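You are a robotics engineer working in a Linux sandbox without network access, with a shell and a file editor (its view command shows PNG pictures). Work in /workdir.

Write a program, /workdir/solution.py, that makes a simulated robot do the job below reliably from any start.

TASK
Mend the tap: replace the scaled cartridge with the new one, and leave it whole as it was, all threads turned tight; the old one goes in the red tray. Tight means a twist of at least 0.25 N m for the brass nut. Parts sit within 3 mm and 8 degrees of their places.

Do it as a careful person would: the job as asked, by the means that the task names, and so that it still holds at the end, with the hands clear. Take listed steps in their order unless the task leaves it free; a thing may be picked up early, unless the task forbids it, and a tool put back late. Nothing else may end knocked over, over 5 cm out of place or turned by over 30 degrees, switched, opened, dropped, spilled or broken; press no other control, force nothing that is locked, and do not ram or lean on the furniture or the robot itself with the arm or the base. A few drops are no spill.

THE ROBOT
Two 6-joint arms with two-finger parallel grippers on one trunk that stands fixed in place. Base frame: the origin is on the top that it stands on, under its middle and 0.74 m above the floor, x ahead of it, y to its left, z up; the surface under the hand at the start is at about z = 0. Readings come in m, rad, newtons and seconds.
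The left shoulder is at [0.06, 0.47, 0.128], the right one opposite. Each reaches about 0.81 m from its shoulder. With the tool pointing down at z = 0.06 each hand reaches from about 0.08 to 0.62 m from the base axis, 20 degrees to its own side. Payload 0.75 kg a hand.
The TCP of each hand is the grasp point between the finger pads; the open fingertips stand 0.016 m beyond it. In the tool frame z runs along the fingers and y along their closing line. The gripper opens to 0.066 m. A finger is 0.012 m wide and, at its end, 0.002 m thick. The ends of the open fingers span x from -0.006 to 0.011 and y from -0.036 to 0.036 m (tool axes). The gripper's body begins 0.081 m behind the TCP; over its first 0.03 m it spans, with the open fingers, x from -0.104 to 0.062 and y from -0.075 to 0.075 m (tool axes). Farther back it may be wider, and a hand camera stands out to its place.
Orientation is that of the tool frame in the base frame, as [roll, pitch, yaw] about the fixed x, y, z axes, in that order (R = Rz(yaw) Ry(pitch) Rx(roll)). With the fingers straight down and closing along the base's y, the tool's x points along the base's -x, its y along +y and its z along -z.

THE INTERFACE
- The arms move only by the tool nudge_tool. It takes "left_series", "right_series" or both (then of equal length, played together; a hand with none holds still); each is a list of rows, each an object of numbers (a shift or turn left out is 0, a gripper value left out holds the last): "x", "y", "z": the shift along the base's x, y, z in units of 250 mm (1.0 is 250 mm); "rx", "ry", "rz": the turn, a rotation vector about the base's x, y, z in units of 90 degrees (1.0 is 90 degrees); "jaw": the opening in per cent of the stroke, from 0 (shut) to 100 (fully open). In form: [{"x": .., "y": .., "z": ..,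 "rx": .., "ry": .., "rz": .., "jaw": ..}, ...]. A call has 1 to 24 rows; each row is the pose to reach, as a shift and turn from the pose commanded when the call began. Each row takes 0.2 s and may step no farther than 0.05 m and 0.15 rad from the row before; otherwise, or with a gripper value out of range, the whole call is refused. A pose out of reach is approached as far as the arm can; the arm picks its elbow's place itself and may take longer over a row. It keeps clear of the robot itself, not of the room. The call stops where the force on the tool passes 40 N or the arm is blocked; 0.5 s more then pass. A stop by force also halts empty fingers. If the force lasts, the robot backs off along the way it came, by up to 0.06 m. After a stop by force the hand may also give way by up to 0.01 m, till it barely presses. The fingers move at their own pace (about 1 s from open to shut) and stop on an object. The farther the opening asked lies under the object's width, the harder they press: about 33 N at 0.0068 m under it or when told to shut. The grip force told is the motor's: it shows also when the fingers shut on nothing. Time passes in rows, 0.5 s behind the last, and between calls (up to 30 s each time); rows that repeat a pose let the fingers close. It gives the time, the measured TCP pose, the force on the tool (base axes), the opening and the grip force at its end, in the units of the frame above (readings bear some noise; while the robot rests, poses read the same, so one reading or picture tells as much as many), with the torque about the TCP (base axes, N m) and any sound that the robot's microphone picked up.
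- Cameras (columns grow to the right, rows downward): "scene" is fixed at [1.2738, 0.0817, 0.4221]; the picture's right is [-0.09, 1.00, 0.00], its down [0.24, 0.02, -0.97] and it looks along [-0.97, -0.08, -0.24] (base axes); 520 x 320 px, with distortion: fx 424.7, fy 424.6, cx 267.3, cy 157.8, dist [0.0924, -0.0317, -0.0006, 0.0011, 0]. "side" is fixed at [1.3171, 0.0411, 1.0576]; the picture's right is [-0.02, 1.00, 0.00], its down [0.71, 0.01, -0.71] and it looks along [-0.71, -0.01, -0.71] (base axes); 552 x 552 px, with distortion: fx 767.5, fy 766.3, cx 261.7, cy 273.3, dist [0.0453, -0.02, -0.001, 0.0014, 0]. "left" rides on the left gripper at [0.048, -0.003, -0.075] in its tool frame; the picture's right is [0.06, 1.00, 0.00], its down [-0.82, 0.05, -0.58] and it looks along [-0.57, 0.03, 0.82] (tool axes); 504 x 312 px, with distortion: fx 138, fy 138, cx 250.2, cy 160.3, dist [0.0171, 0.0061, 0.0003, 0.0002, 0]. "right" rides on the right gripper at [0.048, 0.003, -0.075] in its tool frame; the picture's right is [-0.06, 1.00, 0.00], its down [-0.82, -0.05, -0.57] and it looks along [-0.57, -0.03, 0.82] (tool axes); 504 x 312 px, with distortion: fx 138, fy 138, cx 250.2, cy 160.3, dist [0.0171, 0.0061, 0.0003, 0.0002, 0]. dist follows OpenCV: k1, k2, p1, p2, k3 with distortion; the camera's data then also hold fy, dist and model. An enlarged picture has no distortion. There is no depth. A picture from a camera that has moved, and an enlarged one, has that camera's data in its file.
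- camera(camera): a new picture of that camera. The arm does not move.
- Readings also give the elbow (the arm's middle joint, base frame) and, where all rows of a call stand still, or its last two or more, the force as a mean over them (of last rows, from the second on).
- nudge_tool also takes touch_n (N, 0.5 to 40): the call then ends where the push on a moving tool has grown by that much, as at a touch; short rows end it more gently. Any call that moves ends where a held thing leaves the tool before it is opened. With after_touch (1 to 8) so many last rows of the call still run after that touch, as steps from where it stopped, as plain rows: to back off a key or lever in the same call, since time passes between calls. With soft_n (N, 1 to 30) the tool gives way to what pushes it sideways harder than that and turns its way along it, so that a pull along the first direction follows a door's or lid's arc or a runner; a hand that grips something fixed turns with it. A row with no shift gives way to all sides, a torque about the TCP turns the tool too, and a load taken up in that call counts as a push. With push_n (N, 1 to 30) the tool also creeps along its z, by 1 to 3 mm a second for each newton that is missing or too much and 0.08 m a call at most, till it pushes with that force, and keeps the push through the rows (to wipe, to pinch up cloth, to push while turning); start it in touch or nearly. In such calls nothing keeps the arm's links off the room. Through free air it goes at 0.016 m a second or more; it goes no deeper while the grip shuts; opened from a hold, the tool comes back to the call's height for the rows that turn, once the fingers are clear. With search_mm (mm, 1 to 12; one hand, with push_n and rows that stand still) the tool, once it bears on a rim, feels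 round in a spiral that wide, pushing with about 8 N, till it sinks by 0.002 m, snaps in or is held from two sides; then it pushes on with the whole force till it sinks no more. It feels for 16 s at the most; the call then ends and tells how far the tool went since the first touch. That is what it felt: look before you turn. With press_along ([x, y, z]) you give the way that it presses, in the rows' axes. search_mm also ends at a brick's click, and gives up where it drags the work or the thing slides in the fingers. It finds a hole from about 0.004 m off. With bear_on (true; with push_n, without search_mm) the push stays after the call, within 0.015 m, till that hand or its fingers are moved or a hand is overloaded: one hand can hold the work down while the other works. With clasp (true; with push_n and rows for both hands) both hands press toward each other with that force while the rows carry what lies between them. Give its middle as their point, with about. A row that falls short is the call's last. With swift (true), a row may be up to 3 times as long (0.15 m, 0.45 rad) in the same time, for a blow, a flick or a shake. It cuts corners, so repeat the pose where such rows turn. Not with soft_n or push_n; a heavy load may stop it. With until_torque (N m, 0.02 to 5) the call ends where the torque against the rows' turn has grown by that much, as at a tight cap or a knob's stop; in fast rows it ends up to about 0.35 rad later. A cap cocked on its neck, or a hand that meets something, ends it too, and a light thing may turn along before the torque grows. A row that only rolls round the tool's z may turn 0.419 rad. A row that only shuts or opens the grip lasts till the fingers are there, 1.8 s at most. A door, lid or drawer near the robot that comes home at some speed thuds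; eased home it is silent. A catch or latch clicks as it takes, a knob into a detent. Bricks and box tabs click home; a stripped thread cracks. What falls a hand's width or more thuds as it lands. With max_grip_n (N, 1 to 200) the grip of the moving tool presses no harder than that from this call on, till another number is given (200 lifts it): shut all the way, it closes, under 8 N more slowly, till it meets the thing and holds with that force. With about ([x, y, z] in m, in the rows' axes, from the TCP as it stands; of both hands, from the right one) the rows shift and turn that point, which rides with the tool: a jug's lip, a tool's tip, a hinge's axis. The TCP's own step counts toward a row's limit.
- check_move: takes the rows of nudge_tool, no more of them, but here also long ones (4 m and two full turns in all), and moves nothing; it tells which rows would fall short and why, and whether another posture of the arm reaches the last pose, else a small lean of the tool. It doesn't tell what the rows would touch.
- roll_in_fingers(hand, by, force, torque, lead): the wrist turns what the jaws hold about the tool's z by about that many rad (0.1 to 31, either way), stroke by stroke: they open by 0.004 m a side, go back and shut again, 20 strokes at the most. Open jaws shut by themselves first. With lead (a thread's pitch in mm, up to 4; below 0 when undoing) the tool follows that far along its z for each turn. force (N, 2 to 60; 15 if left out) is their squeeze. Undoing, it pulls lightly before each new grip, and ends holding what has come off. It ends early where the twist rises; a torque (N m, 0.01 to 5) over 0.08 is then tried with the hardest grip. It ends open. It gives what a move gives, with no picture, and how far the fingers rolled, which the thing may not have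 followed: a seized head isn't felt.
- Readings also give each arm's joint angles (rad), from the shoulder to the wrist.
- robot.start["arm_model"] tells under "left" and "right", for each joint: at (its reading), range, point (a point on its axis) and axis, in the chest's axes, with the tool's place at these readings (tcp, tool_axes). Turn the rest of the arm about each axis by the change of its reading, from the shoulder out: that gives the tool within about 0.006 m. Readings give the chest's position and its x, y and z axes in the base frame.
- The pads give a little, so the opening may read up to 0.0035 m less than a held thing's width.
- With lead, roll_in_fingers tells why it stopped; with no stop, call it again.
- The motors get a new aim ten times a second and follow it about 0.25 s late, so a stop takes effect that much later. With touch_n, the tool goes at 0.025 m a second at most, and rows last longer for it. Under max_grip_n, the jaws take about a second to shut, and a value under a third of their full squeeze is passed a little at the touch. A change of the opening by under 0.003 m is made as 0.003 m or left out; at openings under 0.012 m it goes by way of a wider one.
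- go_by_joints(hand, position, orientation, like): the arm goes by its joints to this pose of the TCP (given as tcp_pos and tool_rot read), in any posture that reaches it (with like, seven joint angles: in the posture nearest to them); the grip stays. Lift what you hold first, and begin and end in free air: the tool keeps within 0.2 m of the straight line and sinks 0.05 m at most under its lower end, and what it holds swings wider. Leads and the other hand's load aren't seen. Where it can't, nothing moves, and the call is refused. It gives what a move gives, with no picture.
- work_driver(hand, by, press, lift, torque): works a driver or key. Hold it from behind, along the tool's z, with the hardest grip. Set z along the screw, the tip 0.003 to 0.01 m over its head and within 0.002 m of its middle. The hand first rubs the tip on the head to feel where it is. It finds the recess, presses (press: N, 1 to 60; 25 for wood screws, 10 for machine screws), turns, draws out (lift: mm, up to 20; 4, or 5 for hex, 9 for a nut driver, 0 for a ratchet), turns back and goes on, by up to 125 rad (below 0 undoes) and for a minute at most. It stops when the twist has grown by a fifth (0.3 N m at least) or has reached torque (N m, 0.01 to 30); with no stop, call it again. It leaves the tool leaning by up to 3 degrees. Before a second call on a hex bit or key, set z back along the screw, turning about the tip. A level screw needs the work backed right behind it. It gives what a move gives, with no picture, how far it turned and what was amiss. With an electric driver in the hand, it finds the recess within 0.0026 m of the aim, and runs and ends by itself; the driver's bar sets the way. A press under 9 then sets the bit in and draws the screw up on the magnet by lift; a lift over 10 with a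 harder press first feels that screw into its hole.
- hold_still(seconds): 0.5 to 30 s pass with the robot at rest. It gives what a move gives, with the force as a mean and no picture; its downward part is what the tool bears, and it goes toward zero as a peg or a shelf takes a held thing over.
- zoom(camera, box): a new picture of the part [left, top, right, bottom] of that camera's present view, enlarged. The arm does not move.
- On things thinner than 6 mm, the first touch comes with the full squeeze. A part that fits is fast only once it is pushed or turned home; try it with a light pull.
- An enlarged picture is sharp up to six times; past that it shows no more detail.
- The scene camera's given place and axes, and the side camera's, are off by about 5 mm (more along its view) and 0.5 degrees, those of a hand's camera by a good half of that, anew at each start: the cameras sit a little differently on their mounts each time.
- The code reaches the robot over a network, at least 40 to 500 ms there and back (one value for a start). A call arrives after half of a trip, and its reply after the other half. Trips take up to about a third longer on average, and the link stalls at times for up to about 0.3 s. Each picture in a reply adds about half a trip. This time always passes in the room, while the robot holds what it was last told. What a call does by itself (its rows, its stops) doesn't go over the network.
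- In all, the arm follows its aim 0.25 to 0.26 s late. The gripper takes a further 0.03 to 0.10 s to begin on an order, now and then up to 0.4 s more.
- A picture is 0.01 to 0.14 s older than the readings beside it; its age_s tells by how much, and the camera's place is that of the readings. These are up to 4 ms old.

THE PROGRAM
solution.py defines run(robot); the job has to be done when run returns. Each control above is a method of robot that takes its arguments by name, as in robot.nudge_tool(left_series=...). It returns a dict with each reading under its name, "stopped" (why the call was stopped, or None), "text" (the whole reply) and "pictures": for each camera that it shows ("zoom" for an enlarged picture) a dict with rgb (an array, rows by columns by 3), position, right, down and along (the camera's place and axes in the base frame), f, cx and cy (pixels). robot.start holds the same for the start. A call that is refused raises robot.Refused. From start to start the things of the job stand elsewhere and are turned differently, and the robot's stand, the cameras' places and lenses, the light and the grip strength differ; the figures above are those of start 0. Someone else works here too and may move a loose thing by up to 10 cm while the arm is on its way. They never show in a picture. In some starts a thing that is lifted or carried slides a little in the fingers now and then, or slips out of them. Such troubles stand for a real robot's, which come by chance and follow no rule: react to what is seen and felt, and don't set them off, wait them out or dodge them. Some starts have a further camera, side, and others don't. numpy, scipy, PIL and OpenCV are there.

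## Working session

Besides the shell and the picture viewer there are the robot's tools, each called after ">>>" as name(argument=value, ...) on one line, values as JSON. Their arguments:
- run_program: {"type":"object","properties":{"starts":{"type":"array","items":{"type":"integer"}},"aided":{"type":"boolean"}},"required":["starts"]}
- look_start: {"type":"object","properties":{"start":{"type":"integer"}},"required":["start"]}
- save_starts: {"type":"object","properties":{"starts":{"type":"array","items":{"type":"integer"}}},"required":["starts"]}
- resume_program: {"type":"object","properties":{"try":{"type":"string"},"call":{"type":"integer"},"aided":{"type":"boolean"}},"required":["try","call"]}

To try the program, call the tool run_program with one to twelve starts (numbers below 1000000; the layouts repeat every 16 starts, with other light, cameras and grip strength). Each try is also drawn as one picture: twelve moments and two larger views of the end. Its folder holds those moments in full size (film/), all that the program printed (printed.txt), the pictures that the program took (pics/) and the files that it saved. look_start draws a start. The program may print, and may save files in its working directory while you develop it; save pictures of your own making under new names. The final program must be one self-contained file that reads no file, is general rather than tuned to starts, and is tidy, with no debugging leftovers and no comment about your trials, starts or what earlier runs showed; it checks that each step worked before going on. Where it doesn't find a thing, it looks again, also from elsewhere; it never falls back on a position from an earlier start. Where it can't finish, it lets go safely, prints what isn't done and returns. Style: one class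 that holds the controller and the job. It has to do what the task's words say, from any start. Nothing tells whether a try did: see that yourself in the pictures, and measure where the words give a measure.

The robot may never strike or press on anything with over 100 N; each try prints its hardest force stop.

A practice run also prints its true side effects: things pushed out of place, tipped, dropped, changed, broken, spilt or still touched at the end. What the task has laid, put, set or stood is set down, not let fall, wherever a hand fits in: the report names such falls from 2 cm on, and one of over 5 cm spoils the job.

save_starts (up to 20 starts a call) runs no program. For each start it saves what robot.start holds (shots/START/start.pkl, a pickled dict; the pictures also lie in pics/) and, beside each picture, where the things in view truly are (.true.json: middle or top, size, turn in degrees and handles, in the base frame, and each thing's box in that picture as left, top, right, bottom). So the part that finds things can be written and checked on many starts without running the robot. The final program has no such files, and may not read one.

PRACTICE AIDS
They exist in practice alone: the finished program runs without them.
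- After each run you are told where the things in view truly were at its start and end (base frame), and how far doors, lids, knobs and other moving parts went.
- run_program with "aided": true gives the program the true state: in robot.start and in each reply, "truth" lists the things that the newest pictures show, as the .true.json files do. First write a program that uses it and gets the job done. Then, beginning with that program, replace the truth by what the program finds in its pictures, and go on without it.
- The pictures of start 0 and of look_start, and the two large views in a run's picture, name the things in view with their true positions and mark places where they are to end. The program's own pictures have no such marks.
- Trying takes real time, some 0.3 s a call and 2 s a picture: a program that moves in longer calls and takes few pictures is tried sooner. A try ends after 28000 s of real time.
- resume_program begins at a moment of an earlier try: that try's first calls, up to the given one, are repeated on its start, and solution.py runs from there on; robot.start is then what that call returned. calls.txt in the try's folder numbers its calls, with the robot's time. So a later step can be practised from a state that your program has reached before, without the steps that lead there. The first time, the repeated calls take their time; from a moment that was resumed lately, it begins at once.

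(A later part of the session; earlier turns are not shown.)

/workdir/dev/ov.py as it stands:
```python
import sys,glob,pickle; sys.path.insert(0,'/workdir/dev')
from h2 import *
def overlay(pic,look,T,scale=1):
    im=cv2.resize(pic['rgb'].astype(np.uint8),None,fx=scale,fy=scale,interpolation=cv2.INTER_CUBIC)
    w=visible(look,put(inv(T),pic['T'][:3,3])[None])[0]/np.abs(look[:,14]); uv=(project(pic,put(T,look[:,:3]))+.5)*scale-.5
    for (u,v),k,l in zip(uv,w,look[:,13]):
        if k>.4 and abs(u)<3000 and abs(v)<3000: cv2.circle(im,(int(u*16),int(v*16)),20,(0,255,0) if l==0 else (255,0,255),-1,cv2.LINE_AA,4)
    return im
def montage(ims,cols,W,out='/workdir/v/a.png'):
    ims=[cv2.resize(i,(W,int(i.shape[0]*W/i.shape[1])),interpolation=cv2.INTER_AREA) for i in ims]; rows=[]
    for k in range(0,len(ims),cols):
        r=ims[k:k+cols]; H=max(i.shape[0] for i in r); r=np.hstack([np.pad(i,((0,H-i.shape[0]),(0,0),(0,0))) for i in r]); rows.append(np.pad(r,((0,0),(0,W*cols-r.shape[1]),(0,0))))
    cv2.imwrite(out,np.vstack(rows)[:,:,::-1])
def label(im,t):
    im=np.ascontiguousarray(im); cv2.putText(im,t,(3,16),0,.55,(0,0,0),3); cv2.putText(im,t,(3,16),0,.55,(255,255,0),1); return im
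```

>>> run_program(starts=[100,101,102,103,104,105,106,107,108,109,110,111], aided=true)

```text
start 100: the program ran to its end; ended at 630 s after 381 calls; force stops 0; side effects: none; picture: runs/033_start100/film.png
truly, at the start (base frame, m): new cartridge middle [0.303, -0.01, 0.039], turned 111.0 degrees; cover dome middle [0.453, -0.092, 0.104], turned 135.0 degrees; tap lever middle [0.427, -0.066, 0.14], turned 135.0 degrees; red tray top [0.559, -0.233, 0.012], turned 135.0 degrees; tap leaflet middle [0.179, -0.222, 0.133], turned 132.0 degrees; tap body middle [0.433, -0.072, 0.054], turned 135.0 degrees; blue work mat middle [0.445, -0.078, 0.004], turned 135.0 degrees; red tray middle [0.559, -0.233, 0.018], turned 135.0 degrees
truly, at the end (base frame, m): new cartridge middle [0.454, -0.092, 0.105], turned 136.0 degrees; cover dome middle [0.455, -0.091, 0.104], turned 142.0 degrees; tap lever middle [0.429, -0.066, 0.14], turned 136.0 degrees; scaled cartridge middle [0.553, -0.24, 0.043], turned 105.0 degrees; red tray top [0.559, -0.233, 0.012], turned 135.0 degrees; tap leaflet middle [0.179, -0.222, 0.133], turned 132.0 degrees; charcoal towel middle [0.089, -0.709, 0.408], its own corners [[0.239, -0.838, 0.268], [-0.034, -0.573, 0.265], [-0.056, -0.581, 0.271], [0.202, -0.849, 0.265]], 9% lying open; yellow t-shirt middle [0.348, -0.652, 0.036], its own corners (two of the hem, then the upper outer ends) [[0.398, -0.581, 0.006], [0.357, -0.649, 0.005], [0.244, -0.616, 0.005], [0.441, -0.664, 0.005]], the middle of its top edge [0.265, -0.696, 0.006], 20% lying open; tap body middle [0.434, -0.072, 0.054], turned 136.0 degrees; washing tub middle [0.342, -0.645, 0.043], turned 135.0 degrees; red tray middle [0.559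, -0.233, 0.018], turned 135.0 degrees
The tap is mended.
[381 630s] end; cpu 34 s

start 101: the program ran to its end; ended at 2369 s after 902 calls; force stops 2, the hardest at 40 N; side effects: tp body tipped; tp body on the floor; tp body was pushed out of place; tp body was dropped, not set down; picture: runs/033_start101/film.png
truly, at the start (base frame, m): new cartridge middle [0.356, 0.052, 0.039], turned 97.0 degrees; cover dome middle [0.262, -0.099, 0.104], turned 45.0 degrees; tap lever middle [0.287, -0.073, 0.14], turned 45.0 degrees; red tray top [0.12, -0.205, 0.012], turned 45.0 degrees; folded t-shirt middle [0.361, 0.675, 0.036], turned 46.0 degrees; tap body middle [0.281, -0.079, 0.054], turned 45.0 degrees; folded t-shirt middle [0.365, 0.667, 0.015], turned 44.0 degrees; pile board middle [0.366, 0.666, 0.003], turned 45.0 degrees; blue work mat middle [0.276, -0.092, 0.004], turned 45.0 degrees; red tray middle [0.12, -0.205, 0.018], turned 45.0 degrees; tap leaflet middle [0.226, 0.195, 0.133], turned 49.0 degrees
truly, at the end (base frame, m): new cartridge middle [0.356, 0.052, 0.039], turned 97.0 degrees; cover dome middle [0.232, -0.239, 0.024], turned 20.0 degrees; brass nut middle [0.666, 0.269, -0.714], turned 18.0 degrees; tap lever middle [0.202, -0.323, 0.026], turned -45.0 degrees; red tray top [0.162, -0.108, 0.012], turned 72.0 degrees; red tray middle [0.162, -0.108, 0.018], turned 72.0 degrees; blue work mat middle [0.276, -0.092, 0.004], turned 45.0 degrees; green draining board middle [0.089, 0.004, -0.138], turned -45.0 degrees; tap leaflet middle [0.221, 0.205, 0.133], turned 46.0 degrees; yellow t-shirt middle [-0.299, 0.005, 0.036], its own corners (two of the hem, then the upper outer ends) [[-0.228, -0.045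, 0.006], [-0.296, -0.003, 0.005], [-0.263, 0.109, 0.005], [-0.311, -0.087, 0.005]], the middle of its top edge [-0.342, 0.089, 0.006], 20% lying open; washing tub middle [-0.291, 0.011, 0.043], turned 45.0 degrees; folded t-shirt middle [0.361, 0.675, 0.036], turned 46.0 degrees
ut isn't where it was
[603 1540s] STOP nudge_tool stopped in row 8 (right hand): the arm was blocked (hand on something outside); the comman
the arm was stopped on its way
no clear way
no clear way
[734 1920s] STOP nudge_tool stopped in row 7 (right hand): the force on the tool passed its limit at 40 N (the reading
the arm was stopped on its way
[828 2176s] STOP nudge_tool stopped in row 3 (right hand): the force on the tool passed its limit at 40 N (the reading
the arm was stopped on its way
no clear way
no clear way
no clear way
no clear way
Stopped: it went amiss too often. Not done: take the nut off, put the old cartridge in the tray, fit the new cartridge, put the nut on, tighten the nu
[902 2369s] end; cpu 377 s

start 102: the program ran to its end; ended at 801 s after 401 calls; force stops 0; side effects: none; picture: runs/033_start102/film.png
truly, at the start (base frame, m): new cartridge middle [0.426, 0.054, 0.039], turned 103.0 degrees; cover dome middle [0.262, -0.099, 0.104], turned 45.0 degrees; tap lever middle [0.287, -0.073, 0.14], turned 45.0 degrees; red tray top [0.12, -0.205, 0.012], turned 45.0 degrees; tap body middle [0.281, -0.079, 0.054], turned 45.0 degrees; folded t-shirt middle [0.361, 0.675, 0.036], turned 46.0 degrees; folded t-shirt middle [0.365, 0.667, 0.015], turned 44.0 degrees; blue work mat middle [0.276, -0.092, 0.004], turned 45.0 degrees; pile board middle [0.366, 0.666, 0.003], turned 45.0 degrees; red tray middle [0.12, -0.205, 0.018], turned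 45.0 degrees; tap leaflet middle [0.21, 0.204, 0.133], turned 36.0 degrees; drawer front middle [0.298, -0.205, -0.107], turned -45.0 degrees
truly, at the end (base frame, m): new cartridge middle [0.261, -0.1, 0.105], turned -134.0 degrees; cover dome middle [0.26, -0.1, 0.104], turned 46.0 degrees; tap lever middle [0.285, -0.075, 0.14], turned 46.0 degrees; scaled cartridge middle [0.124, -0.209, 0.043], turned 76.0 degrees; red tray top [0.12, -0.205, 0.012], turned 45.0 degrees; tap leaflet middle [0.21, 0.204, 0.133], turned 36.0 degrees; red tray middle [0.12, -0.205, 0.018], turned 45.0 degrees; tap body middle [0.28, -0.081, 0.054], turned 46.0 degrees; blue work mat middle [0.276, -0.092, 0.004], turned 45.0 degrees; folded t-shirt middle [0.361, 0.675, 0.036], turned 46.0 degrees
the new cartridge sits too high
The tap is mended.
[401 800s] end; cpu 37 s

start 103: the program ran to its end; ended at 707 s after 436 calls; force stops 0; side effects: none; picture: runs/033_start103/film.png
truly, at the start (base frame, m): new cartridge middle [0.408, 0.084, 0.039], turned 116.0 degrees; cover dome middle [0.453, -0.092, 0.104], turned 135.0 degrees; tap lever middle [0.427, -0.066, 0.14], turned 135.0 degrees; red tray top [0.559, -0.233, 0.012], turned 135.0 degrees; tap leaflet middle [0.205, -0.201, 0.133], turned 135.0 degrees; tap body middle [0.433, -0.072, 0.054], turned 135.0 degrees; blue work mat middle [0.445, -0.078, 0.004], turned 135.0 degrees; red tray middle [0.559, -0.233, 0.018], turned 135.0 degrees
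truly, at the end (base frame, m): new cartridge middle [0.451, -0.093, 0.105], turned -45.0 degrees; cover dome middle [0.452, -0.093, 0.104], turned 144.0 degrees; tap lever middle [0.426, -0.068, 0.14], turned 134.0 degrees; scaled cartridge middle [0.554, -0.24, 0.043], turned 105.0 degrees; red tray top [0.559, -0.234, 0.012], turned 135.0 degrees; tap leaflet middle [0.205, -0.201, 0.133], turned 135.0 degrees; charcoal towel middle [0.089, -0.709, 0.408], its own corners [[0.239, -0.838, 0.268], [-0.034, -0.573, 0.265], [-0.056, -0.581, 0.271], [0.202, -0.849, 0.265]], 9% lying open; tap body middle [0.431, -0.074, 0.054], turned 135.0 degrees; yellow t-shirt middle [0.348, -0.652, 0.036], its own corners (two of the hem, then the upper outer ends) [[0.398, -0.581, 0.006], [0.357, -0.649, 0.005], [0.244, -0.616, 0.005], [0.441, -0.664, 0.005]], the middle of its top edge [0.265, -0.696, 0.006], 20% lying open; washing tub middle [0.342, -0.645, 0.043], turned 135.0 degrees; red tray middle [0.559, -0.234, 0.018], turned 135.0 degrees
the new cartridge sits too high
The tap is mended.
[436 707s] end; cpu 41 s

start 104: the program ran to its end; ended at 663 s after 420 calls; force stops 0; side effects: none; picture: runs/033_start104/film.png
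truly, at the start (base frame, m): new cartridge middle [0.344, 0.16, 0.039], turned 40.0 degrees; cover dome middle [0.453, -0.092, 0.104], turned 135.0 degrees; tap lever middle [0.427, -0.066, 0.14], turned 135.0 degrees; red tray top [0.559, -0.233, 0.012], turned 135.0 degrees; tap leaflet middle [0.214, -0.208, 0.133], turned 131.0 degrees; tap body middle [0.433, -0.072, 0.054], turned 135.0 degrees; blue work mat middle [0.445, -0.078, 0.004], turned 135.0 degrees; red tray middle [0.559, -0.233, 0.018], turned 135.0 degrees
truly, at the end (base frame, m): new cartridge middle [0.453, -0.092, 0.105], turned -46.0 degrees; cover dome middle [0.453, -0.092, 0.104], turned 105.0 degrees; tap lever middle [0.428, -0.065, 0.14], turned 132.0 degrees; scaled cartridge middle [0.552, -0.242, 0.043], turned 105.0 degrees; red tray top [0.559, -0.233, 0.012], turned 135.0 degrees; tap leaflet middle [0.214, -0.208, 0.133], turned 131.0 degrees; yellow t-shirt middle [0.348, -0.652, 0.036], its own corners (two of the hem, then the upper outer ends) [[0.398, -0.581, 0.006], [0.357, -0.649, 0.005], [0.244, -0.616, 0.005], [0.441, -0.664, 0.005]], the middle of its top edge [0.265, -0.696, 0.006], 20% lying open; washing tub middle [0.342, -0.645, 0.043], turned 135.0 degrees; tap body middle [0.433, -0.072, 0.054], turned 135.0 degrees; red tray middle [0.559, -0.233, 0.018], turned 135.0 degrees
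The tap is mended.
[420 663s] end; cpu 40 s

start 105: the program ran to its end; ended at 1559 s after 791 calls; force stops 2, the hardest at 64 N; side effects: none; picture: runs/033_start105/film.png
truly, at the start (base frame, m): new cartridge middle [0.491, 0.108, 0.017], turned 127.0 degrees; cover dome middle [0.453, -0.092, 0.104], turned 135.0 degrees; tap lever middle [0.427, -0.066, 0.14], turned 135.0 degrees; red tray top [0.559, -0.233, 0.012], turned 135.0 degrees; tap leaflet middle [0.186, -0.24, 0.133], turned 130.0 degrees; tap body middle [0.433, -0.072, 0.054], turned 135.0 degrees; blue work mat middle [0.445, -0.078, 0.004], turned 135.0 degrees; red tray middle [0.559, -0.233, 0.018], turned 135.0 degrees
truly, at the end (base frame, m): new cartridge middle [0.453, -0.093, 0.105], turned 135.0 degrees; cover dome middle [0.454, -0.093, 0.104], turned 130.0 degrees; tap lever middle [0.227, 0.087, 0.016], turned 177.0 degrees; scaled cartridge middle [0.553, -0.241, 0.043], turned 106.0 degrees; red tray top [0.559, -0.234, 0.012], turned 135.0 degrees; tap leaflet middle [0.186, -0.24, 0.133], turned 130.0 degrees; yellow t-shirt middle [0.348, -0.652, 0.036], its own corners (two of the hem, then the upper outer ends) [[0.398, -0.581, 0.006], [0.357, -0.649, 0.005], [0.244, -0.616, 0.005], [0.441, -0.664, 0.005]], the middle of its top edge [0.265, -0.696, 0.006], 20% lying open; tap body middle [0.434, -0.073, 0.054], turned 135.0 degrees; washing tub middle [0.342, -0.645, 0.043], turned 135.0 degrees; red tray middle [0.559, -0.234, 0.018], turned 135.0 degrees
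the fingers
the lever isn't where it was
[504 941s] STOP nudge_tool stopped in row 14 (left hand): the force on the tool passed its limit at 64 N (the reading
the arm was stopped on its way
[622 1173s] STOP nudge_tool stopped in row 3 (left hand): the force on the tool passed its limit at 40 N (the readings
the arm was stopped on its way
the lever isn't where it was
the fingers didn't get the lever
the lever isn't where it was
the fingers didn't get the lever
the fingers didn't get the lever
the fingers didn't get the lever
the fingers didn't get the lever
the fingers didn't get the lever
Stopped: it went amiss too often. Not done: put the lever on, press the lever home, take the hands away.
[791 1559s] end; cpu 148 s

start 106: the program ran to its end; ended at 676 s after 403 calls; force stops 0; side effects: none; picture: runs/033_start106/film.png
truly, at the start (base frame, m): new cartridge middle [0.331, 0.025, 0.039], turned -37.0 degrees; cover dome middle [0.453, -0.092, 0.104], turned 135.0 degrees; tap lever middle [0.427, -0.066, 0.14], turned 135.0 degrees; red tray top [0.559, -0.233, 0.012], turned 135.0 degrees; tap leaflet middle [0.206, -0.248, 0.133], turned 131.0 degrees; tap body middle [0.433, -0.072, 0.054], turned 135.0 degrees; blue work mat middle [0.445, -0.078, 0.004], turned 135.0 degrees; red tray middle [0.559, -0.233, 0.018], turned 135.0 degrees
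truly, at the end (base frame, m): new cartridge middle [0.451, -0.094, 0.105], turned -45.0 degrees; cover dome middle [0.451, -0.095, 0.104], turned 105.0 degrees; tap lever middle [0.425, -0.068, 0.14], turned 134.0 degrees; scaled cartridge middle [0.554, -0.239, 0.043], turned 105.0 degrees; red tray top [0.559, -0.233, 0.012], turned 135.0 degrees; tap leaflet middle [0.206, -0.248, 0.133], turned 131.0 degrees; charcoal towel middle [0.089, -0.709, 0.408], its own corners [[0.239, -0.838, 0.268], [-0.034, -0.573, 0.265], [-0.056, -0.581, 0.271], [0.202, -0.849, 0.265]], 9% lying open; yellow t-shirt middle [0.348, -0.652, 0.036], its own corners (two of the hem, then the upper outer ends) [[0.398, -0.581, 0.006], [0.357, -0.649, 0.005], [0.244, -0.616, 0.005], [0.441, -0.664, 0.005]], the middle of its top edge [0.265, -0.696, 0.006], 20% lying open; tap body middle [0.431, -0.074, 0.054], turned 135.0 degrees; washing tub middle [0.342, -0.645, 0.043], turned 135.0 degrees; red tray middle [0.559, -0.233, 0.018], turned 135.0 degrees
The tap is mended.
[403 676s] end; cpu 41 s

start 107: the program ran to its end; ended at 749 s after 462 calls; force stops 0; side effects: none; picture: runs/033_start107/film.png
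truly, at the start (base frame, m): new cartridge middle [0.448, 0.07, 0.039], turned 86.0 degrees; cover dome middle [0.453, -0.092, 0.104], turned 135.0 degrees; tap lever middle [0.427, -0.066, 0.14], turned 135.0 degrees; red tray top [0.559, -0.233, 0.012], turned 135.0 degrees; tap leaflet middle [0.189, -0.217, 0.133], turned 136.0 degrees; tap body middle [0.433, -0.072, 0.054], turned 135.0 degrees; blue work mat middle [0.445, -0.078, 0.004], turned 135.0 degrees; red tray middle [0.559, -0.233, 0.018], turned 135.0 degrees
truly, at the end (base frame, m): new cartridge middle [0.453, -0.092, 0.105], turned -45.0 degrees; cover dome middle [0.453, -0.093, 0.104], turned 105.0 degrees; tap lever middle [0.427, -0.066, 0.14], turned 134.0 degrees; scaled cartridge middle [0.552, -0.241, 0.043], turned 105.0 degrees; red tray top [0.559, -0.233, 0.012], turned 135.0 degrees; tap leaflet middle [0.189, -0.217, 0.133], turned 136.0 degrees; yellow t-shirt middle [0.348, -0.652, 0.036], its own corners (two of the hem, then the upper outer ends) [[0.398, -0.581, 0.006], [0.357, -0.649, 0.005], [0.244, -0.616, 0.005], [0.441, -0.664, 0.005]], the middle of its top edge [0.265, -0.696, 0.006], 20% lying open; tap body middle [0.433, -0.072, 0.054], turned 135.0 degrees; washing tub middle [0.342, -0.645, 0.043], turned 135.0 degrees; red tray middle [0.559, -0.233, 0.018], turned 135.0 degrees
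the new cartridge sits too high
The tap is mended.
[462 749s] end; cpu 44 s

start 108: the program ran to its end; ended at 740 s after 452 calls; force stops 0; side effects: none; picture: runs/033_start108/film.png
truly, at the start (base frame, m): new cartridge middle [0.331, 0.147, 0.039], turned 65.0 degrees; cover dome middle [0.453, -0.092, 0.104], turned 135.0 degrees; tap lever middle [0.427, -0.066, 0.14], turned 135.0 degrees; red tray top [0.559, -0.233, 0.012], turned 135.0 degrees; tap leaflet middle [0.196, -0.211, 0.133], turned 140.0 degrees; tap body middle [0.433, -0.072, 0.054], turned 135.0 degrees; blue work mat middle [0.445, -0.078, 0.004], turned 135.0 degrees; red tray middle [0.559, -0.233, 0.018], turned 135.0 degrees
truly, at the end (base frame, m): new cartridge middle [0.453, -0.092, 0.105], turned -45.0 degrees; cover dome middle [0.453, -0.093, 0.104], turned 105.0 degrees; tap lever middle [0.428, -0.066, 0.14], turned 134.0 degrees; scaled cartridge middle [0.554, -0.241, 0.043], turned 105.0 degrees; red tray top [0.559, -0.233, 0.012], turned 135.0 degrees; tap leaflet middle [0.195, -0.212, 0.133], turned 139.0 degrees; charcoal towel middle [0.089, -0.709, 0.408], its own corners [[0.239, -0.838, 0.268], [-0.033, -0.573, 0.265], [-0.055, -0.581, 0.271], [0.202, -0.849, 0.265]], 9% lying open; yellow t-shirt middle [0.348, -0.652, 0.036], its own corners (two of the hem, then the upper outer ends) [[0.398, -0.581, 0.006], [0.357, -0.649, 0.005], [0.244, -0.616, 0.005], [0.441, -0.664, 0.005]], the middle of its top edge [0.265, -0.696, 0.006], 20% lying open; tap body middle [0.433, -0.072, 0.054], turned 135.0 degrees; washing tub middle [0.342, -0.645, 0.043], turned 135.0 degrees; red tray middle [0.559, -0.233, 0.018], turned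 135.0 degrees
the new cartridge isn't where it was
the new cartridge sits too high
The tap is mended.
[452 740s] end; cpu 50 s

start 109: the program ran to its end; ended at 720 s after 436 calls; force stops 0; side effects: none; picture: runs/033_start109/film.png
truly, at the start (base frame, m): new cartridge middle [0.344, 0.043, 0.039], turned -31.0 degrees; cover dome middle [0.453, -0.092, 0.104], turned 135.0 degrees; tap lever middle [0.427, -0.066, 0.14], turned 135.0 degrees; red tray top [0.559, -0.233, 0.012], turned 135.0 degrees; tap leaflet middle [0.298, -0.248, 0.133], turned 135.0 degrees; tap body middle [0.433, -0.072, 0.054], turned 135.0 degrees; blue work mat middle [0.445, -0.078, 0.004], turned 135.0 degrees; red tray middle [0.559, -0.233, 0.018], turned 135.0 degrees
truly, at the end (base frame, m): new cartridge middle [0.451, -0.093, 0.105], turned -43.0 degrees; cover dome middle [0.45, -0.092, 0.104], turned 107.0 degrees; tap lever middle [0.425, -0.067, 0.14], turned 135.0 degrees; scaled cartridge middle [0.553, -0.24, 0.043], turned 105.0 degrees; red tray top [0.559, -0.233, 0.012], turned 135.0 degrees; tap leaflet middle [0.298, -0.248, 0.133], turned 135.0 degrees; charcoal towel middle [0.089, -0.709, 0.408], its own corners [[0.239, -0.838, 0.268], [-0.034, -0.573, 0.265], [-0.056, -0.581, 0.271], [0.202, -0.849, 0.265]], 9% lying open; yellow t-shirt middle [0.348, -0.652, 0.036], its own corners (two of the hem, then the upper outer ends) [[0.398, -0.581, 0.006], [0.357, -0.649, 0.005], [0.244, -0.616, 0.005], [0.441, -0.664, 0.005]], the middle of its top edge [0.265, -0.696, 0.006], 20% lying open; washing tub middle [0.342, -0.645, 0.043], turned 135.0 degrees; tap body middle [0.43, -0.074, 0.054], turned 136.0 degrees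; red tray middle [0.559, -0.233, 0.018], turned 135.0 degrees
The tap is mended.
[436 720s] end; cpu 63 s

start 110: the program ran to its end; ended at 640 s after 361 calls; force stops 0; side effects: none; picture: runs/033_start110/film.png
truly, at the start (base frame, m): new cartridge middle [0.314, 0.018, 0.039], turned -59.0 degrees; cover dome middle [0.453, -0.092, 0.104], turned 135.0 degrees; tap lever middle [0.427, -0.066, 0.14], turned 135.0 degrees; red tray top [0.559, -0.233, 0.012], turned 135.0 degrees; tap leaflet middle [0.189, -0.236, 0.133], turned 127.0 degrees; tap body middle [0.433, -0.072, 0.054], turned 135.0 degrees; blue work mat middle [0.445, -0.078, 0.004], turned 135.0 degrees
truly, at the end (base frame, m): new cartridge middle [0.453, -0.093, 0.105], turned -45.0 degrees; cover dome middle [0.453, -0.092, 0.104], turned 105.0 degrees; tap lever middle [0.427, -0.066, 0.14], turned 134.0 degrees; scaled cartridge middle [0.555, -0.24, 0.043], turned 105.0 degrees; red tray top [0.559, -0.233, 0.012], turned 135.0 degrees; tap leaflet middle [0.189, -0.236, 0.133], turned 127.0 degrees; charcoal towel middle [0.089, -0.709, 0.408], its own corners [[0.239, -0.838, 0.268], [-0.034, -0.573, 0.265], [-0.056, -0.581, 0.271], [0.202, -0.849, 0.265]], 9% lying open; yellow t-shirt middle [0.348, -0.652, 0.036], its own corners (two of the hem, then the upper outer ends) [[0.398, -0.581, 0.006], [0.357, -0.649, 0.005], [0.244, -0.616, 0.005], [0.441, -0.664, 0.005]], the middle of its top edge [0.265, -0.696, 0.006], 20% lying open; tap body middle [0.433, -0.072, 0.054], turned 135.0 degrees; washing tub middle [0.342, -0.645, 0.043], turned 135.0 degrees; red tray middle [0.559, -0.233, 0.018], turned 135.0 degrees
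The tap is mended.
[361 640s] end; cpu 36 s

start 111: the simulator could not run this start; take another
```

```bash
cd /workdir/runs; cut -c1-185 033_start101/full.txt | grep -v "reg " | sed -n 1,150p
```

```text
[0 0s] ===== survey
[0 0s] leaflet err [-3.   3.4] 0.0
[10 29s] leaflet err [-3.5  3.4] -0.5
[10 29s] ===== stow new cartridge
[10 29s] search new cartridge [65 -5  0]
[33 86s] examine new cartridge 0.78 spot [186  44  28] tilt 0/0 err [0.3 0.8 0.7] yaw -4
[33 86s] ===== take_off lever
[37 103s] seen lever 0.63 rise 0.5 tilt 0/0 err [-0.4  0.1  0.1] yaw 0
[42 114s] closed on lever r [ -0.5   0.3 144.5] tilt [ 0.  -0.1] hd 0 F [-0.3, -0.9, 0.1] Mz -0.04 w 0.0454
[43 116s] TEXT nudge_tool ['heard: pop']
[44 116s] hold lever [0.86, 0.88] d [ 0.5 -0.8] 0.0 tilt 0/0 err [-0.9  0.1  0.2] yaw -0
[45 120s] STOP nudge_tool stopped in row 7 (right hand): the held thing left the tool; the commanded pose is now the
the lever slipped out of the fingers; trying again
[46 122s] search lever [ 15  -1 177]
[63 156s] examine lever 0.41 spot [ 10   0 115] tilt 96/60 err [-50.7   6.8 -33.7]
[72 183s] examine lever 0.68 spot [75  0 90] tilt 98/60 err [ 33.7  35.3 -87.9]
[76 206s] locate lever [0.3]
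the lever isn't where it was; trying again
[76 206s] search lever [95 -1 49]
[91 239s] examine lever 0.40 spot [ 333 -238   20] tilt 102/60 err [387.6  74.6 -88.8]
[98 260s] examine lever 0.50 spot [ 399 -217   20] tilt 91/60 err [444.6 124.4 -89.8]
no clear way; trying again
[98 260s] search lever [94 -2 49]
[114 302s] examine lever 0.40 spot [ 330 -241   20] tilt 105/60 err [390.1  77.4 -91.9]
[121 322s] examine lever 0.49 spot [ 396 -217   20] tilt 91/60 err [440.  116.8 -86.4]
[127 345s] find_tray [0. 0.]
[129 345s] examine lever 0.40 spot [ 54 -34  44] tilt 92/76 err [ -0.5 -41.6 -67.9]
[142 381s] examine lever 0.43 spot [ 321 -216   20] tilt 91/165 err [304.2  79.  -19.7]
[150 404s] examine lever 0.80 spot [126 -51  28] tilt 165/165 err [-1.   0.2  1.7]
[153 419s] locate lever [0.79] [117 -55  26] tilt 164/165 err [-0.4  0.7  1. ]
[156 424s] locate lever [0.8] [117 -55  26] tilt 164/165 err [-0.5  0.4  1.9]
[160 433s] closed on lever r [134.7 -66.9  41.2] tilt [-0.7 40.3] hd 60 F [-0.4, -0.5, 0.3] Mz -0.05 w 0.0452
[162 435s] hold lever [0.68, 0.7] d [-0.3  2. ] -0.0 tilt 164/165 err [-0.8  2.4  0.5]
[167 449s] hold lever [0.65, 0.68] d [-0.9  1.4] 0.0 tilt 90/89 err [-0.5 -0.1 -3.4]
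[168 453s] let go lever tilt 90 r [157.  -83.2  38.1] tilt [ 0.1 42.6] hd -89 F [-0.1, -2.2, 6.7] Mz 0.12 w 0.0452
[172 460s] search lever [173 -62  28]
[189 495s] examine lever 0.64 spot [165 -66  28] tilt 89/90 err [ 1.1 -1.   1.5]
[192 508s] locate lever [0.66] [175 -64  29] tilt 90/90 err [ 1.1 -0.2  0.4]
[195 512s] locate lever [0.57] [176 -64  26] tilt 92/90 err [ 2.3 -0.  -3.2]
[200 523s] closed on lever r [160.2 -70.4  35.4] tilt [  6.3 -14.5] hd 85 F [3.1, 1.5, 0.7] Mz 0.0 w 0.0439
[202 525s] hold lever [0.7, 0.69] d [-0.1 -1.4] -0.0 tilt 92/91 err [ 0.6 -0.  -2.4]
[206 535s] hold lever [0.65, 0.65] d [ 0.1 -0.3] -0.0 tilt 29/28 err [-0.3  1.1 -0.9] yaw 1
[207 539s] let go lever tilt 28 r [215.1 -72.4  27.6] tilt [14.6 41.5] hd 81 F [-0.6, -2.1, 4.7] Mz 0.12 w 0.0439
[211 546s] search lever [232 -62  32]
[227 581s] examine lever 0.74 spot [222 -81  28] tilt 27/26 err [-0.  -1.5 -0.2] yaw 0
[230 596s] locate lever [0.74] [238 -79  25] tilt 27/26 err [ 0.3 -0.6 -1.6] yaw -0
[233 600s] locate lever [0.7] [238 -79  24] tilt 27/26 err [ 0.4 -0.6 -1.9] yaw -0
[238 611s] closed on lever r [222.  -78.5  38.3] tilt [16.1  0. ] hd -2 F [-2.9, -3.4, 0.5] Mz -0.02 w 0.0454
[240 613s] hold lever [0.58, 0.62] d [-0.8  1.1] 1.3 tilt 28/26 err [ 1.7  0.6 -3.9] yaw -0
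[245 631s] hold lever [0.49, 0.62] d [-0.4 -1.2] -2.8 tilt 3/2 err [-0.1 -1.1 -0.4] yaw 1
[246 635s] let go lever tilt 0 r [-201.4  -75.2   28. ] tilt [  0.2 -37.7] hd -92 F [-2.8, 3.6, 8.1] Mz -0.04 w 0.0454
[252 642s] locate lever [0.71, 0.32] [-201  -95   24] tilt 0/0 err [-0.3 -0.2 -1. ] yaw 0
[252 642s] ===== take_off dome
[257 656s] seen dome 0.64 rise 1.3 tilt 0/0 err [-1.5  0.4  1.3]
[262 666s] closed on dome r [ -0.    0.1 112.8] tilt [-0.1 -0.1] hd 15 F [0.1, -0.1, 0.9] Mz 0.03 w 0.0545
[264 669s] hold dome [0.75, 0.73] d [ 1.  -1.2] -0.1 tilt 0/0 err [-0.9 -0.5  1.1]
[268 679s] hold dome [0.73, 0.74] d [-0.1  0.5] 0.4 tilt 0/0 err [-1.4 -1.7  0.7]
[269 683s] let go dome tilt 0 r [-116.3  -77.1   32.5] tilt [ 0.5 -0. ] hd -15 F [0.1, -1.7, 10.2] Mz 0.06 w 0.0545
[275 690s] locate dome [0.77] [-117  -78   24] tilt 0/0 err [-1.2 -1.5 -0.1]
[275 690s] ===== take_off nut
[279 699s] seen nut 0.79 rise 0.8 tilt 1/0 err [-1.1  0.3  0.8]
[288 720s] spin 5.69 r [ -0.   -0.1 114.9] tilt [-0.1 -0.1] hd -179 F [0.5, 1.5, 0.3] Mz -0.09 w 0.0482
[296 738s] spin 5.69 r [ -0.4  -0.1 114.8] tilt [0. 0.] hd -179 F [-0.5, -2.2, -0.1] Mz -0.05 w 0.049
[303 754s] spin 5.70 r [ -0.1  -0.  113.7] tilt [-0.1 -0.3] hd -179 F [0.8, 0.7, 2.0] Mz -0.06 w 0.0482
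[317 784s] closed on nut r [  2.1   0.9 116.7] tilt [-16.1  -4.3] hd 15 F [0.8, 2.3, 0.1] Mz -0.05 w 0.0491
[318 786s] STOP nudge_tool stopped in row 5 (right hand): the held thing left the tool; the commanded pose is now the
the nut slipped out of the fingers; trying again
[319 789s] search nut [  0   1 150]
[336 822s] examine nut 0.87 spot [ 11   0 115] tilt 1/0 err [-2.7 -3.1  0.3]
[339 837s] locate nut [0.86] [ -3  -1 107] tilt 1/0 err [-1.2 -2.2  1.2]
[342 841s] locate nut [0.85] [ -2  -1 107] tilt 0/0 err [-0.8 -1.7  0.6]
[347 852s] closed on nut r [ -2.9  -0.1 115.1] tilt [-0.4  0.3] hd 2 F [-1.1, -0.6, -0.8] Mz -0.02 w 0.0488
[349 854s] hold nut [0.83, 0.83] d [-1.3  2.2] -0.6 tilt 1/1 err [-4.2 -6.6  1.4]
[351 862s] STOP nudge_tool stopped in row 4 (right hand): the held thing left the tool; the commanded pose is now the
the nut slipped out of the fingers; trying again
[352 865s] search nut [164 -78 169]
[369 900s] examine nut 0.39 spot [75  0 90] tilt 84/0 err [ 77.3  14.6 -58.5]
[378 924s] examine nut 0.52 spot [126 -63  28] tilt 99/0 err [150.1  58.9 -58.7]
[387 947s] examine nut 0.40 spot [ 10   0 115] tilt 40/0 err [35.4 25.4 23.8]
[400 983s] examine nut 0.36 spot [ 327 -213   20] tilt 91/0 err [407.   82.8 -80.1]
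[408 1004s] examine nut 0.40 spot [156 -72  28] tilt 81/0 err [147.4  51.5 -60.1]
[417 1028s] examine nut 0.41 spot [147   0  28] tilt 108/0 err [119.1  89.4 -80.7]
[432 1069s] examine nut 0.35 spot [ 189 -102   28] tilt 51/0 err [180.4  79.5 -66.6]
[441 1093s] examine nut 0.38 spot [ 159 -219   20] tilt 82/0 err [271.7 -58.1 -73.3]
[448 1112s] examine nut 0.36 spot [ 357 -201   20] tilt 90/0 err [410.4  85.  -88. ]
[468 1168s] examine nut 0.31 spot [120 -72  28] tilt 148/0 err [135.6  41.1 -78.2]
[477 1191s] examine nut 0.43 spot [ 120 -108   28] tilt 17/0 err [127.7  -9.5 -77.2]
[486 1215s] examine nut 0.40 spot [75  1 90] tilt 37/0 err [80.3 61.6  2.6]
[497 1247s] examine nut 0.47 spot [ 10   0 115] tilt 38/0 err [  4.4 -32.1  16.5]
[506 1272s] examine nut 0.44 spot [150 -83  28] tilt 64/0 err [173.7  64.  -65.9]
[515 1295s] examine nut 0.47 spot [ 87 -92  28] tilt 27/0 err [119.6  -5.2 -81.6]
[527 1328s] examine nut 0.39 spot [ 120 -134   20] tilt 46/0 err [207.1  21.1 -73.2]
[535 1347s] examine nut 0.60 spot [-420 -216   20] tilt 90/0 err [-127.1 -467.7  -81.7]
[543 1378s] locate nut [0.19]
the nut isn't where it was; trying again
[543 1378s] search nut [-418 -245   24]
[561 1428s] examine nut 0.31 spot [-294  -69   20] tilt 75/0 err [-189.5 -278.2  -82.4] (stale)
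[563 1442s] TEXT nudge_tool ["right hand out of reach, approached as far as the arm can: row 3 (row 3: the arm would meet the robot's body; short by 0.007 m and 0.07 rad)"]
[570 1451s] examine nut 0.25 spot [-375  -94   20] tilt 36/0 err [-186.  -328.5  -83.3] (stale)
[579 1479s] examine nut 0.33 spot [-342 -124   20] tilt 69/0 err [-145.8 -303.6  -84.4] (stale)
[584 1500s] TEXT nudge_tool ['right hand out of reach, approached as far as the arm can: row 2 (row 2: the arm is stretched; short by 0.005 m and 0.035 rad)']
[586 1503s] TEXT nudge_tool ['right hand out of reach, approached as far as the arm can: row 1 (row 1: the arm is stretched; short by 0.014 m and 0.105 rad)']
[587 1505s] TEXT nudge_tool ['right hand out of reach, approached as far as the arm can: row 7 (row 7: the arm is stretched; short by 0.01 m and 0.035 rad)']
[590 1508s] TEXT nudge_tool ['right hand out of reach, approached as far as the arm can: row 1 (row 1: the arm is stretched; short by 0.019 m and 0.105 rad)']
[594 1512s] examine nut 0.39 spot [ 159 -111   28] tilt 51/0 err [184.5  27.8 -77.5]
[595 1523s] TEXT nudge_tool ['right hand out of reach, approached as far as the arm can: row 9 (row 9: the arm is stretched; short by 0.015 m and 0.122 rad)']
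[598 1526s] TEXT nudge_tool ['right hand out of reach, approached as far as the arm can: row 1 (row 1: the arm is stretched; short by 0.037 m and 0.087 rad)']
[602 1530s] examine nut 0.36 spot [ 363 -216   20] tilt 86/130 err [370.8 134.3  36.8] (stale)
[603 1540s] STOP nudge_tool stopped in row 8 (right hand): the arm was blocked (hand on something outside); the comman
the arm was stopped on its way; trying again
[603 1540s] search nut [-419 -246   24]
[605 1544s] TEXT nudge_tool ['heard: thud, thud']
[622 1590s] examine nut 0.32 spot [-294  -69   20] tilt 75/130 err [-214.  -249.5   32.3] (stale)
[630 1619s] find_tray [0. 0.]
[632 1619s] examine nut 0.32 spot [-357 -222   20] tilt 86/130 err [-102.  -398.2   26.7] (stale)
[634 1635s] TEXT nudge_tool ["right hand out of reach, approached as far as the arm can: row 9 (row 9: the arm would meet the robot's body; short by 0.006 m and 0.017 rad"]
[638 1642s] TEXT nudge_tool ["right hand out of reach, approached as far as the arm can: row 6 (row 6: the arm would meet the robot's body; short by 0.001 m and 0.07 rad)"]
[641 1642s] examine nut 0.45 spot [-336 -120   20] tilt 111/130 err [-172.9 -266.8   22. ] (stale)
[654 1681s] examine nut 0.33 spot [ 339 -210   20] tilt 70/108 err [ 250.6 -375.3  737.9]
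[661 1700s] examine nut 0.33 spot [ 375 -216   20] tilt 88/108 err [ 282.1 -360.2  730.1]
[668 1718s] examine nut 0.43 spot [ 318 -240   20] tilt 89/108 err [ 259.6 -408.1  746.3]
no clear way; trying again
[674 1743s] search nut [-419 -246   24]
[692 1787s] examine nut 0.42 spot [-363 -240   20] tilt 96/108 err [-263.3 -878.5  734.5] (stale)
[703 1821s] examine nut 0.30 spot [-375   -6   20] tilt 80/108 err [-425.4 -729.5  742.6] (stale)
[705 1835s] TEXT nudge_tool ["right hand out of reach, approached as far as the arm can: row 7 (row 7: the arm would meet the robot's body; short by 0.002 m and 0.087 rad"]
[712 1843s] examine nut 0.30 spot [-369  -42   20] tilt 115/108 err [-365.7 -731.5  745.2] (stale)
no clear way; trying again
[718 1869s] search nut [-419 -246   24]
[721 1875s] TEXT nudge_tool ['right hand out of reach, approached as far as the arm can: row 1 (row 1: the arm is stretched; short by 0.018 m and 0.052 rad)']
[734 1920s] STOP nudge_tool stopped in row 7 (right hand): the force on the tool passed its limit at 40 N (the reading
the arm was stopped on its way; trying again
[734 1920s] search nut [-419 -246   24]
[744 1949s] find_tray [0. 0.]
[748 1966s] find_tray [0. 0.]
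[752 1975s] find_tray [0. 0.]
[754 1975s] examine nut 0.33 spot [-294  -69   20] tilt 75/108 err [-341.7 -726.   738.4] (stale)
[756 1988s] TEXT nudge_tool ["right hand out of reach, approached as far as the arm can: row 2 (row 2: the arm would meet the robot's body; short by 0.007 m and 0.07 rad)"]
[757 1988s] find_tray [44.1 95.9]
[763 1999s] examine nut 0.26 spot [-378 -102   20] tilt 147/108 err [-344.6 -770.6  729. ] (stale)
[772 2026s] examine nut 0.31 spot [-351  -63   20] tilt 74/108 err [-371.8 -724.6  732. ] (stale)
[777 2048s] TEXT nudge_tool ['right hand out of reach, approached as far as the arm can: row 2 (row 2: the arm is stretched; short by 0.006 m and 0.052 rad)']
[780 2057s] TEXT nudge_tool ['right hand out of reach, approached as far as the arm can: row 12 (row 12: the arm is stretched; short by 0.01 m and 0.087 rad)']
[783 2060s] TEXT nudge_tool ['right hand out of reach, approached as far as the arm can: row 1 (row 1: the arm is stretched; short by 0.037 m and 0.07 rad)']
[787 2064s] examine nut 0.38 spot [ 366 -213   20] tilt 89/108 err [ 278.9 -338.9  750.1] (stale)
[788 2074s] TEXT nudge_tool ['right hand out of reach, approached as far as the arm can: row 9 (row 9: the arm is stretched; short by 0.005 m and 0.087 rad)']
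[791 2077s] TEXT nudge_tool ['right hand out of reach, approached as far as the arm can: row 1 (row 1: the arm is stretched; short by 0.036 m and 0.105 rad)']
[795 2081s] examine nut 0.38 spot [ 330 -213   20] tilt 91/108 err [ 234.9 -344.3  747.3] (stale)
[799 2096s] TEXT nudge_tool ['right hand out of reach, approached as far as the arm can: row 1 (row 1: the arm is stretched; short by 0.02 m and 0.087 rad)']
[803 2100s] examine nut 0.43 spot [ 390 -240   20] tilt 89/108 err [ 301.  -372.5  739.9] (stale)
```

View /workdir/runs/033_start101/film.png

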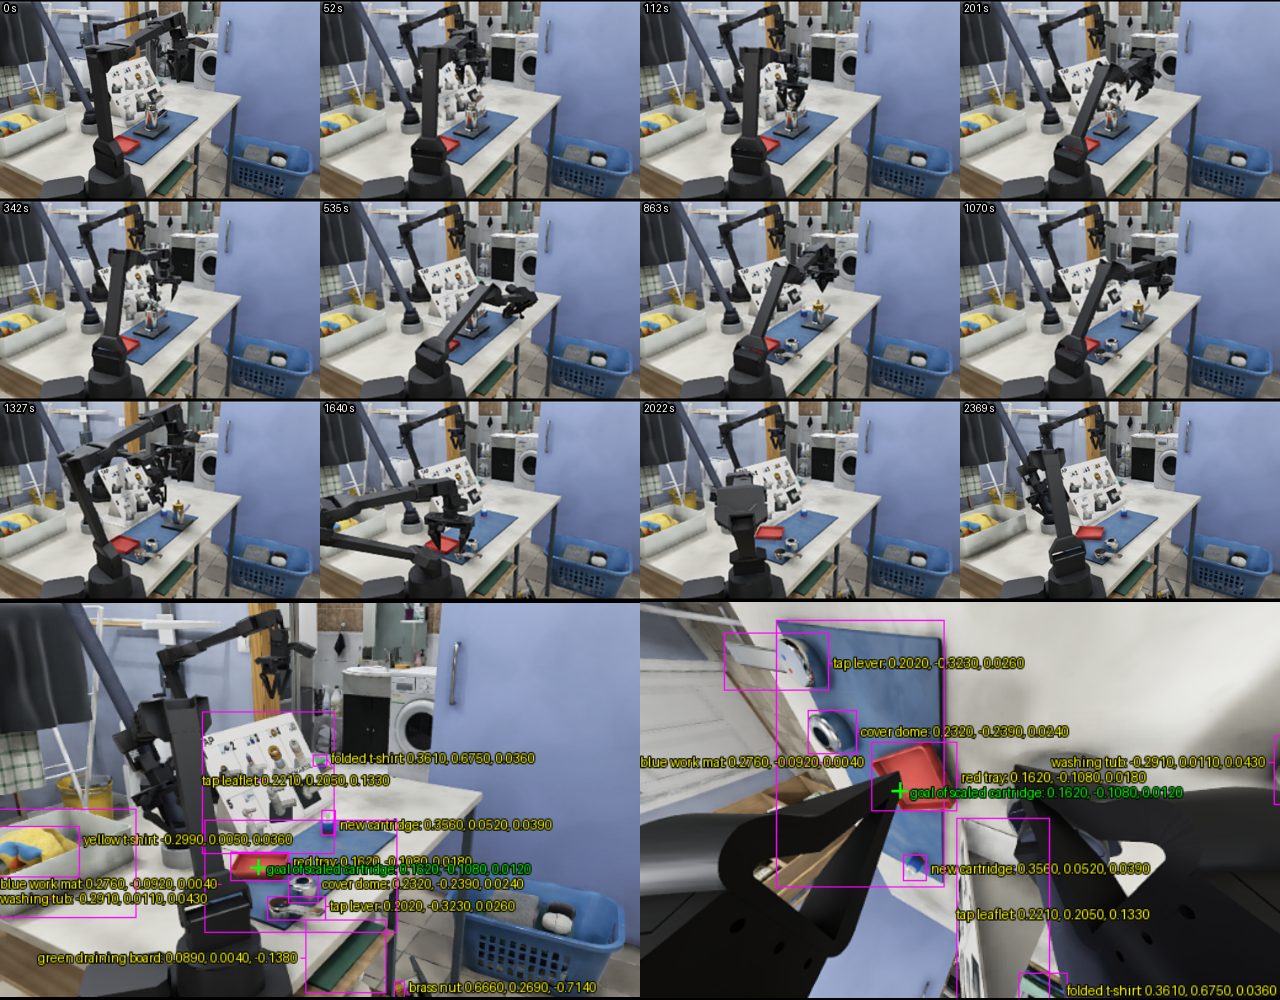

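```bash
cd /workdir/dev; export OMP_NUM_THREADS=1 OPENBLAS_NUM_THREADS=1; cat c5* | head -30; cat c6* | head; python3 c5.py 033_start101:335-400 | cut -c1-220; python3 c6.py 033_start101:345-354; grep -n "reg " ../runs/033_start101/full.txt | sed -n 1,40p | cut -c1-160
```

```text
from ov import *
# c5 run:n0-n1  -> truth of parts in the tap frame after these calls (from the saved pictures)
for a in sys.argv[1:]:
    run,ns=a.split(':'); n0,n1=map(int,ns.split('-')); last={}
    for e in pickle.load(open(f'../runs/{run}/data.pkl','rb')):
        if n0<=e['n']<=n1:
            for nm in TN:
                k=true_name(e['truth'],nm)
                if k and k in e['fresh']:
                    t=e['truth'][k]; v=(tuple((put(inv(true_tap(e['truth'])),t['centre'])*1e3).round().astype(int).tolist()),round((t['yaw']-e['truth']['tap body']['yaw']+180)%360-180),t['tilt'])
                    if nm not in last or length(np.subtract(v[0],last[nm][0]))>2.5 or abs(v[2]-last[nm][2])>2: print(run,e['n'],e['pic']['camera'],nm,v); last[nm]=v
from ov import *
for a in sys.argv[1:]:
    run,ns=a.split(':'); n0,n1=map(int,ns.split('-')); D=pickle.load(open(f'../runs/{run}/data.pkl','rb')); P=flat(*min(D,key=lambda e:abs(e['n']-n0))['state'][AT['plate']])
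    for l in pickle.load(open(f'../runs/{run}/log.pkl','rb')):
        if n0<=l[0]<=n1 and l[1] not in('camera','zoom'):
            T=inv(P)@l[4]; print(run[4:],l[0],l[1][:5],'%.1f'%l[2],T[:3,3]*1e3,np.degrees(T[:2,2]),'hd %.0f'%np.degrees(np.arctan2(-T[1,0],-T[0,0])),l[5],l[6])
033_start101 335 right lever ((-192, -115, 26), -90, 0)
033_start101 335 right dome ((-106, -76, 24), -30, 0)
033_start101 335 right nut ((0, 0, 106), -108, 0)
033_start101 335 right old cartridge ((1, 0, 105), 0, 0)
033_start101 335 right new cartridge ((183, 42, 39), 52, 0)
033_start101 349 right lever ((-189, -111, 26), -91, 0)
033_start101 349 right dome ((-103, -73, 24), -31, 0)
033_start101 349 right new cartridge ((189, 40, 39), 51, 0)
033_start101 357 right lever ((-329, -32, 25), -93, 0)
033_start101 357 right dome ((-247, 2, 24), -28, 0)
033_start101 357 right new cartridge ((53, 104, 39), 49, 0)
start101 345 nudge 847.6 [ -3.   -1.1 114.7] [-0.2  0.3] hd 2 0.0661 [1.0, 0.2, 0.0]
start101 346 nudge 849.5 [ -2.7  -1.1 115. ] [-0.3  0.2] hd 2 0.0661 [0.0, 0.3, 0.4]
start101 347 nudge 851.6 [ -2.9  -0.1 115.1] [-0.4  0.3] hd 2 0.0488 [-1.1, -0.6, -0.8]
start101 348 nudge 853.6 [ -8.1  -1.8 119.2] [-2.2 -0.2] hd 2 0.0484 [-1.0, -4.5, -20.2]
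start101 350 nudge 860.4 [136.8 -60.9 150.1] [1.9 0.3] hd 0 0.0484 [-5.8, -6.8, -27.5]
start101 351 nudge 862.5 [160.5 -76.9 179.6] [7.5 0.6] hd 0 0.0 [0.4, 0.9, 1.0]
start101 352 hold_ 865.0 [160.4 -76.9 179.4] [7.5 0.6] hd 0 0.0 [0.3, 0.2, 0.6]
start101 353 nudge 867.0 [160.5 -77.4 178.2] [7.5 0.4] hd 0 0.0655 [-1.0, -1.9, 0.0]
start101 354 nudge 869.3 [160.2 -77.4 217.3] [11.3  0.5] hd 0 0.0655 [1.9, 1.9, 1.7]
3:[5 14s] reg  [ -0.7 -10.2  -1.3] [(123, 120), (92, 88), (35, 35)]
4:[7 20s] reg  [2.  1.6 1.7] [(122, 136), (77, 77), (25, 77)]
19:[75 206s] reg  [ 0.4  0.2 -4.5] [(74, 99), (17, 13), (38, 56)]
23:[86 233s] reg  [0.5 2.6 0.5] [(18, 21), (0, 0), (0, 0)]
24:[89 239s] reg  [ 0.3 -3.6 -1.6] [(49, 49), (0, 0), (0, 0)]
29:[109 296s] reg  [0.5 2.4 0.6] [(17, 21), (0, 0), (0, 0)]
30:[112 302s] reg  [ 0.3 -2.8 -1.3] [(50, 50), (0, 0), (0, 0)]
35:[135 368s] reg  [ 0.   0.9 -2.4] [(73, 72), (5, 15), (0, 0)]
36:[137 375s] reg  [ 0.8 -0.2  3.3] [(21, 22), (0, 0), (0, 0)]
43:[166 449s] reg BAD [-0.7  0.1 -0.2] [(27, 33), (4, 56), (0, 0)]
52:[205 535s] reg BAD [ 0.5 -0.2  1.3] [(10, 34), (0, 39), (0, 0)]
81:[338 837s] reg  [2.5 0.1 0.6] [(59, 84), (97, 103), (0, 0)]
89:[357 875s] reg  [-0.7 -0.8 -2.6] [(35, 57), (0, 0), (0, 0)]
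90:[363 892s] reg BAD [-0.9 -0.   1.3] [(59, 87), (0, 83), (0, 0)]
92:[376 924s] reg BAD [-0.1  0.6  0. ] [(42, 64), (0, 64), (0, 14)]
94:[381 938s] reg BAD [ 0.3 -0.4 -0.3] [(67, 94), (0, 96), (2, 21)]
95:[385 947s] reg BAD [-0.   0.1 -0. ] [(78, 120), (0, 90), (33, 79)]
98:[406 1004s] reg BAD [-0.3 -0.3 -0.5] [(31, 60), (0, 29), (0, 0)]
102:[439 1093s] reg BAD [ 0.2 -0.5 -0.4] [(29, 45), (0, 46), (0, 0)]
105:[453 1134s] reg BAD [-10.    4.3   4.5] [(52, 96), (0, 80), (48, 81)]
106:[459 1149s] reg BAD [ 2.2  1.9 -0.9] [(58, 101), (0, 79), (45, 52)]
107:[463 1161s] reg BAD [0.1 0.4 0.1] [(48, 83), (0, 56), (8, 22)]
109:[471 1183s] reg BAD [ 0.1 -0.4 -0.2] [(42, 81), (0, 47), (10, 24)]
113:[500 1263s] reg BAD [-1.3  0.5 -1.8] [(43, 88), (0, 34), (0, 0)]
115:[509 1287s] reg BAD [ 0.5 -0.5 -0.5] [(54, 84), (0, 60), (10, 17)]
117:[519 1313s] reg BAD [ 0.1 -0.2  0.8] [(42, 78), (0, 55), (33, 78)]
118:[521 1319s] reg BAD [-1.3  1.1 -1.1] [(49, 83), (0, 47), (8, 16)]
121:[542 1378s] reg BAD [0. 0. 0.] [(0, 40), (0, 12), (0, 0)]
125:[555 1419s] reg BAD [-4.1 -0.1 -2.7] [(45, 76), (0, 47), (22, 24)]
130:[583 1498s] reg  [ 1.4 -2.  -0.6] [(37, 53), (0, 0), (0, 0)]
132:[585 1500s] reg  [ 0.3 -0.1 -6.5] [(36, 54), (0, 0), (0, 0)]
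135:[588 1505s] reg  [-0.7  0.4  3.7] [(39, 63), (0, 0), (0, 0)]
137:[592 1512s] reg BAD [2.5 0.2 2. ] [(25, 48), (0, 0), (0, 0)]
140:[596 1523s] reg  [-1.4  0.5 -7.7] [(28, 43), (0, 0), (0, 0)]
142:[600 1530s] reg  [ 2.1 -0.3  4.2] [(24, 26), (0, 0), (0, 0)]
148:[612 1565s] reg BAD [-2.9  0.6 -1. ] [(32, 31), (0, 49), (30, 48)]
149:[616 1581s] reg  [-3.  -0.7 -2.2] [(80, 78), (0, 47), (21, 24)]
151:[630 1619s] reg BAD [-1.1 -0.4 -0.8] [(15, 22), (0, 0), (0, 24)]
157:[644 1661s] reg  [0.  2.5 1.5] [(48, 48), (0, 0), (0, 0)]
164:[697 1812s] reg BAD [-1.  -1.5 -2.1] [(76, 89), (0, 89), (48, 84)]
```

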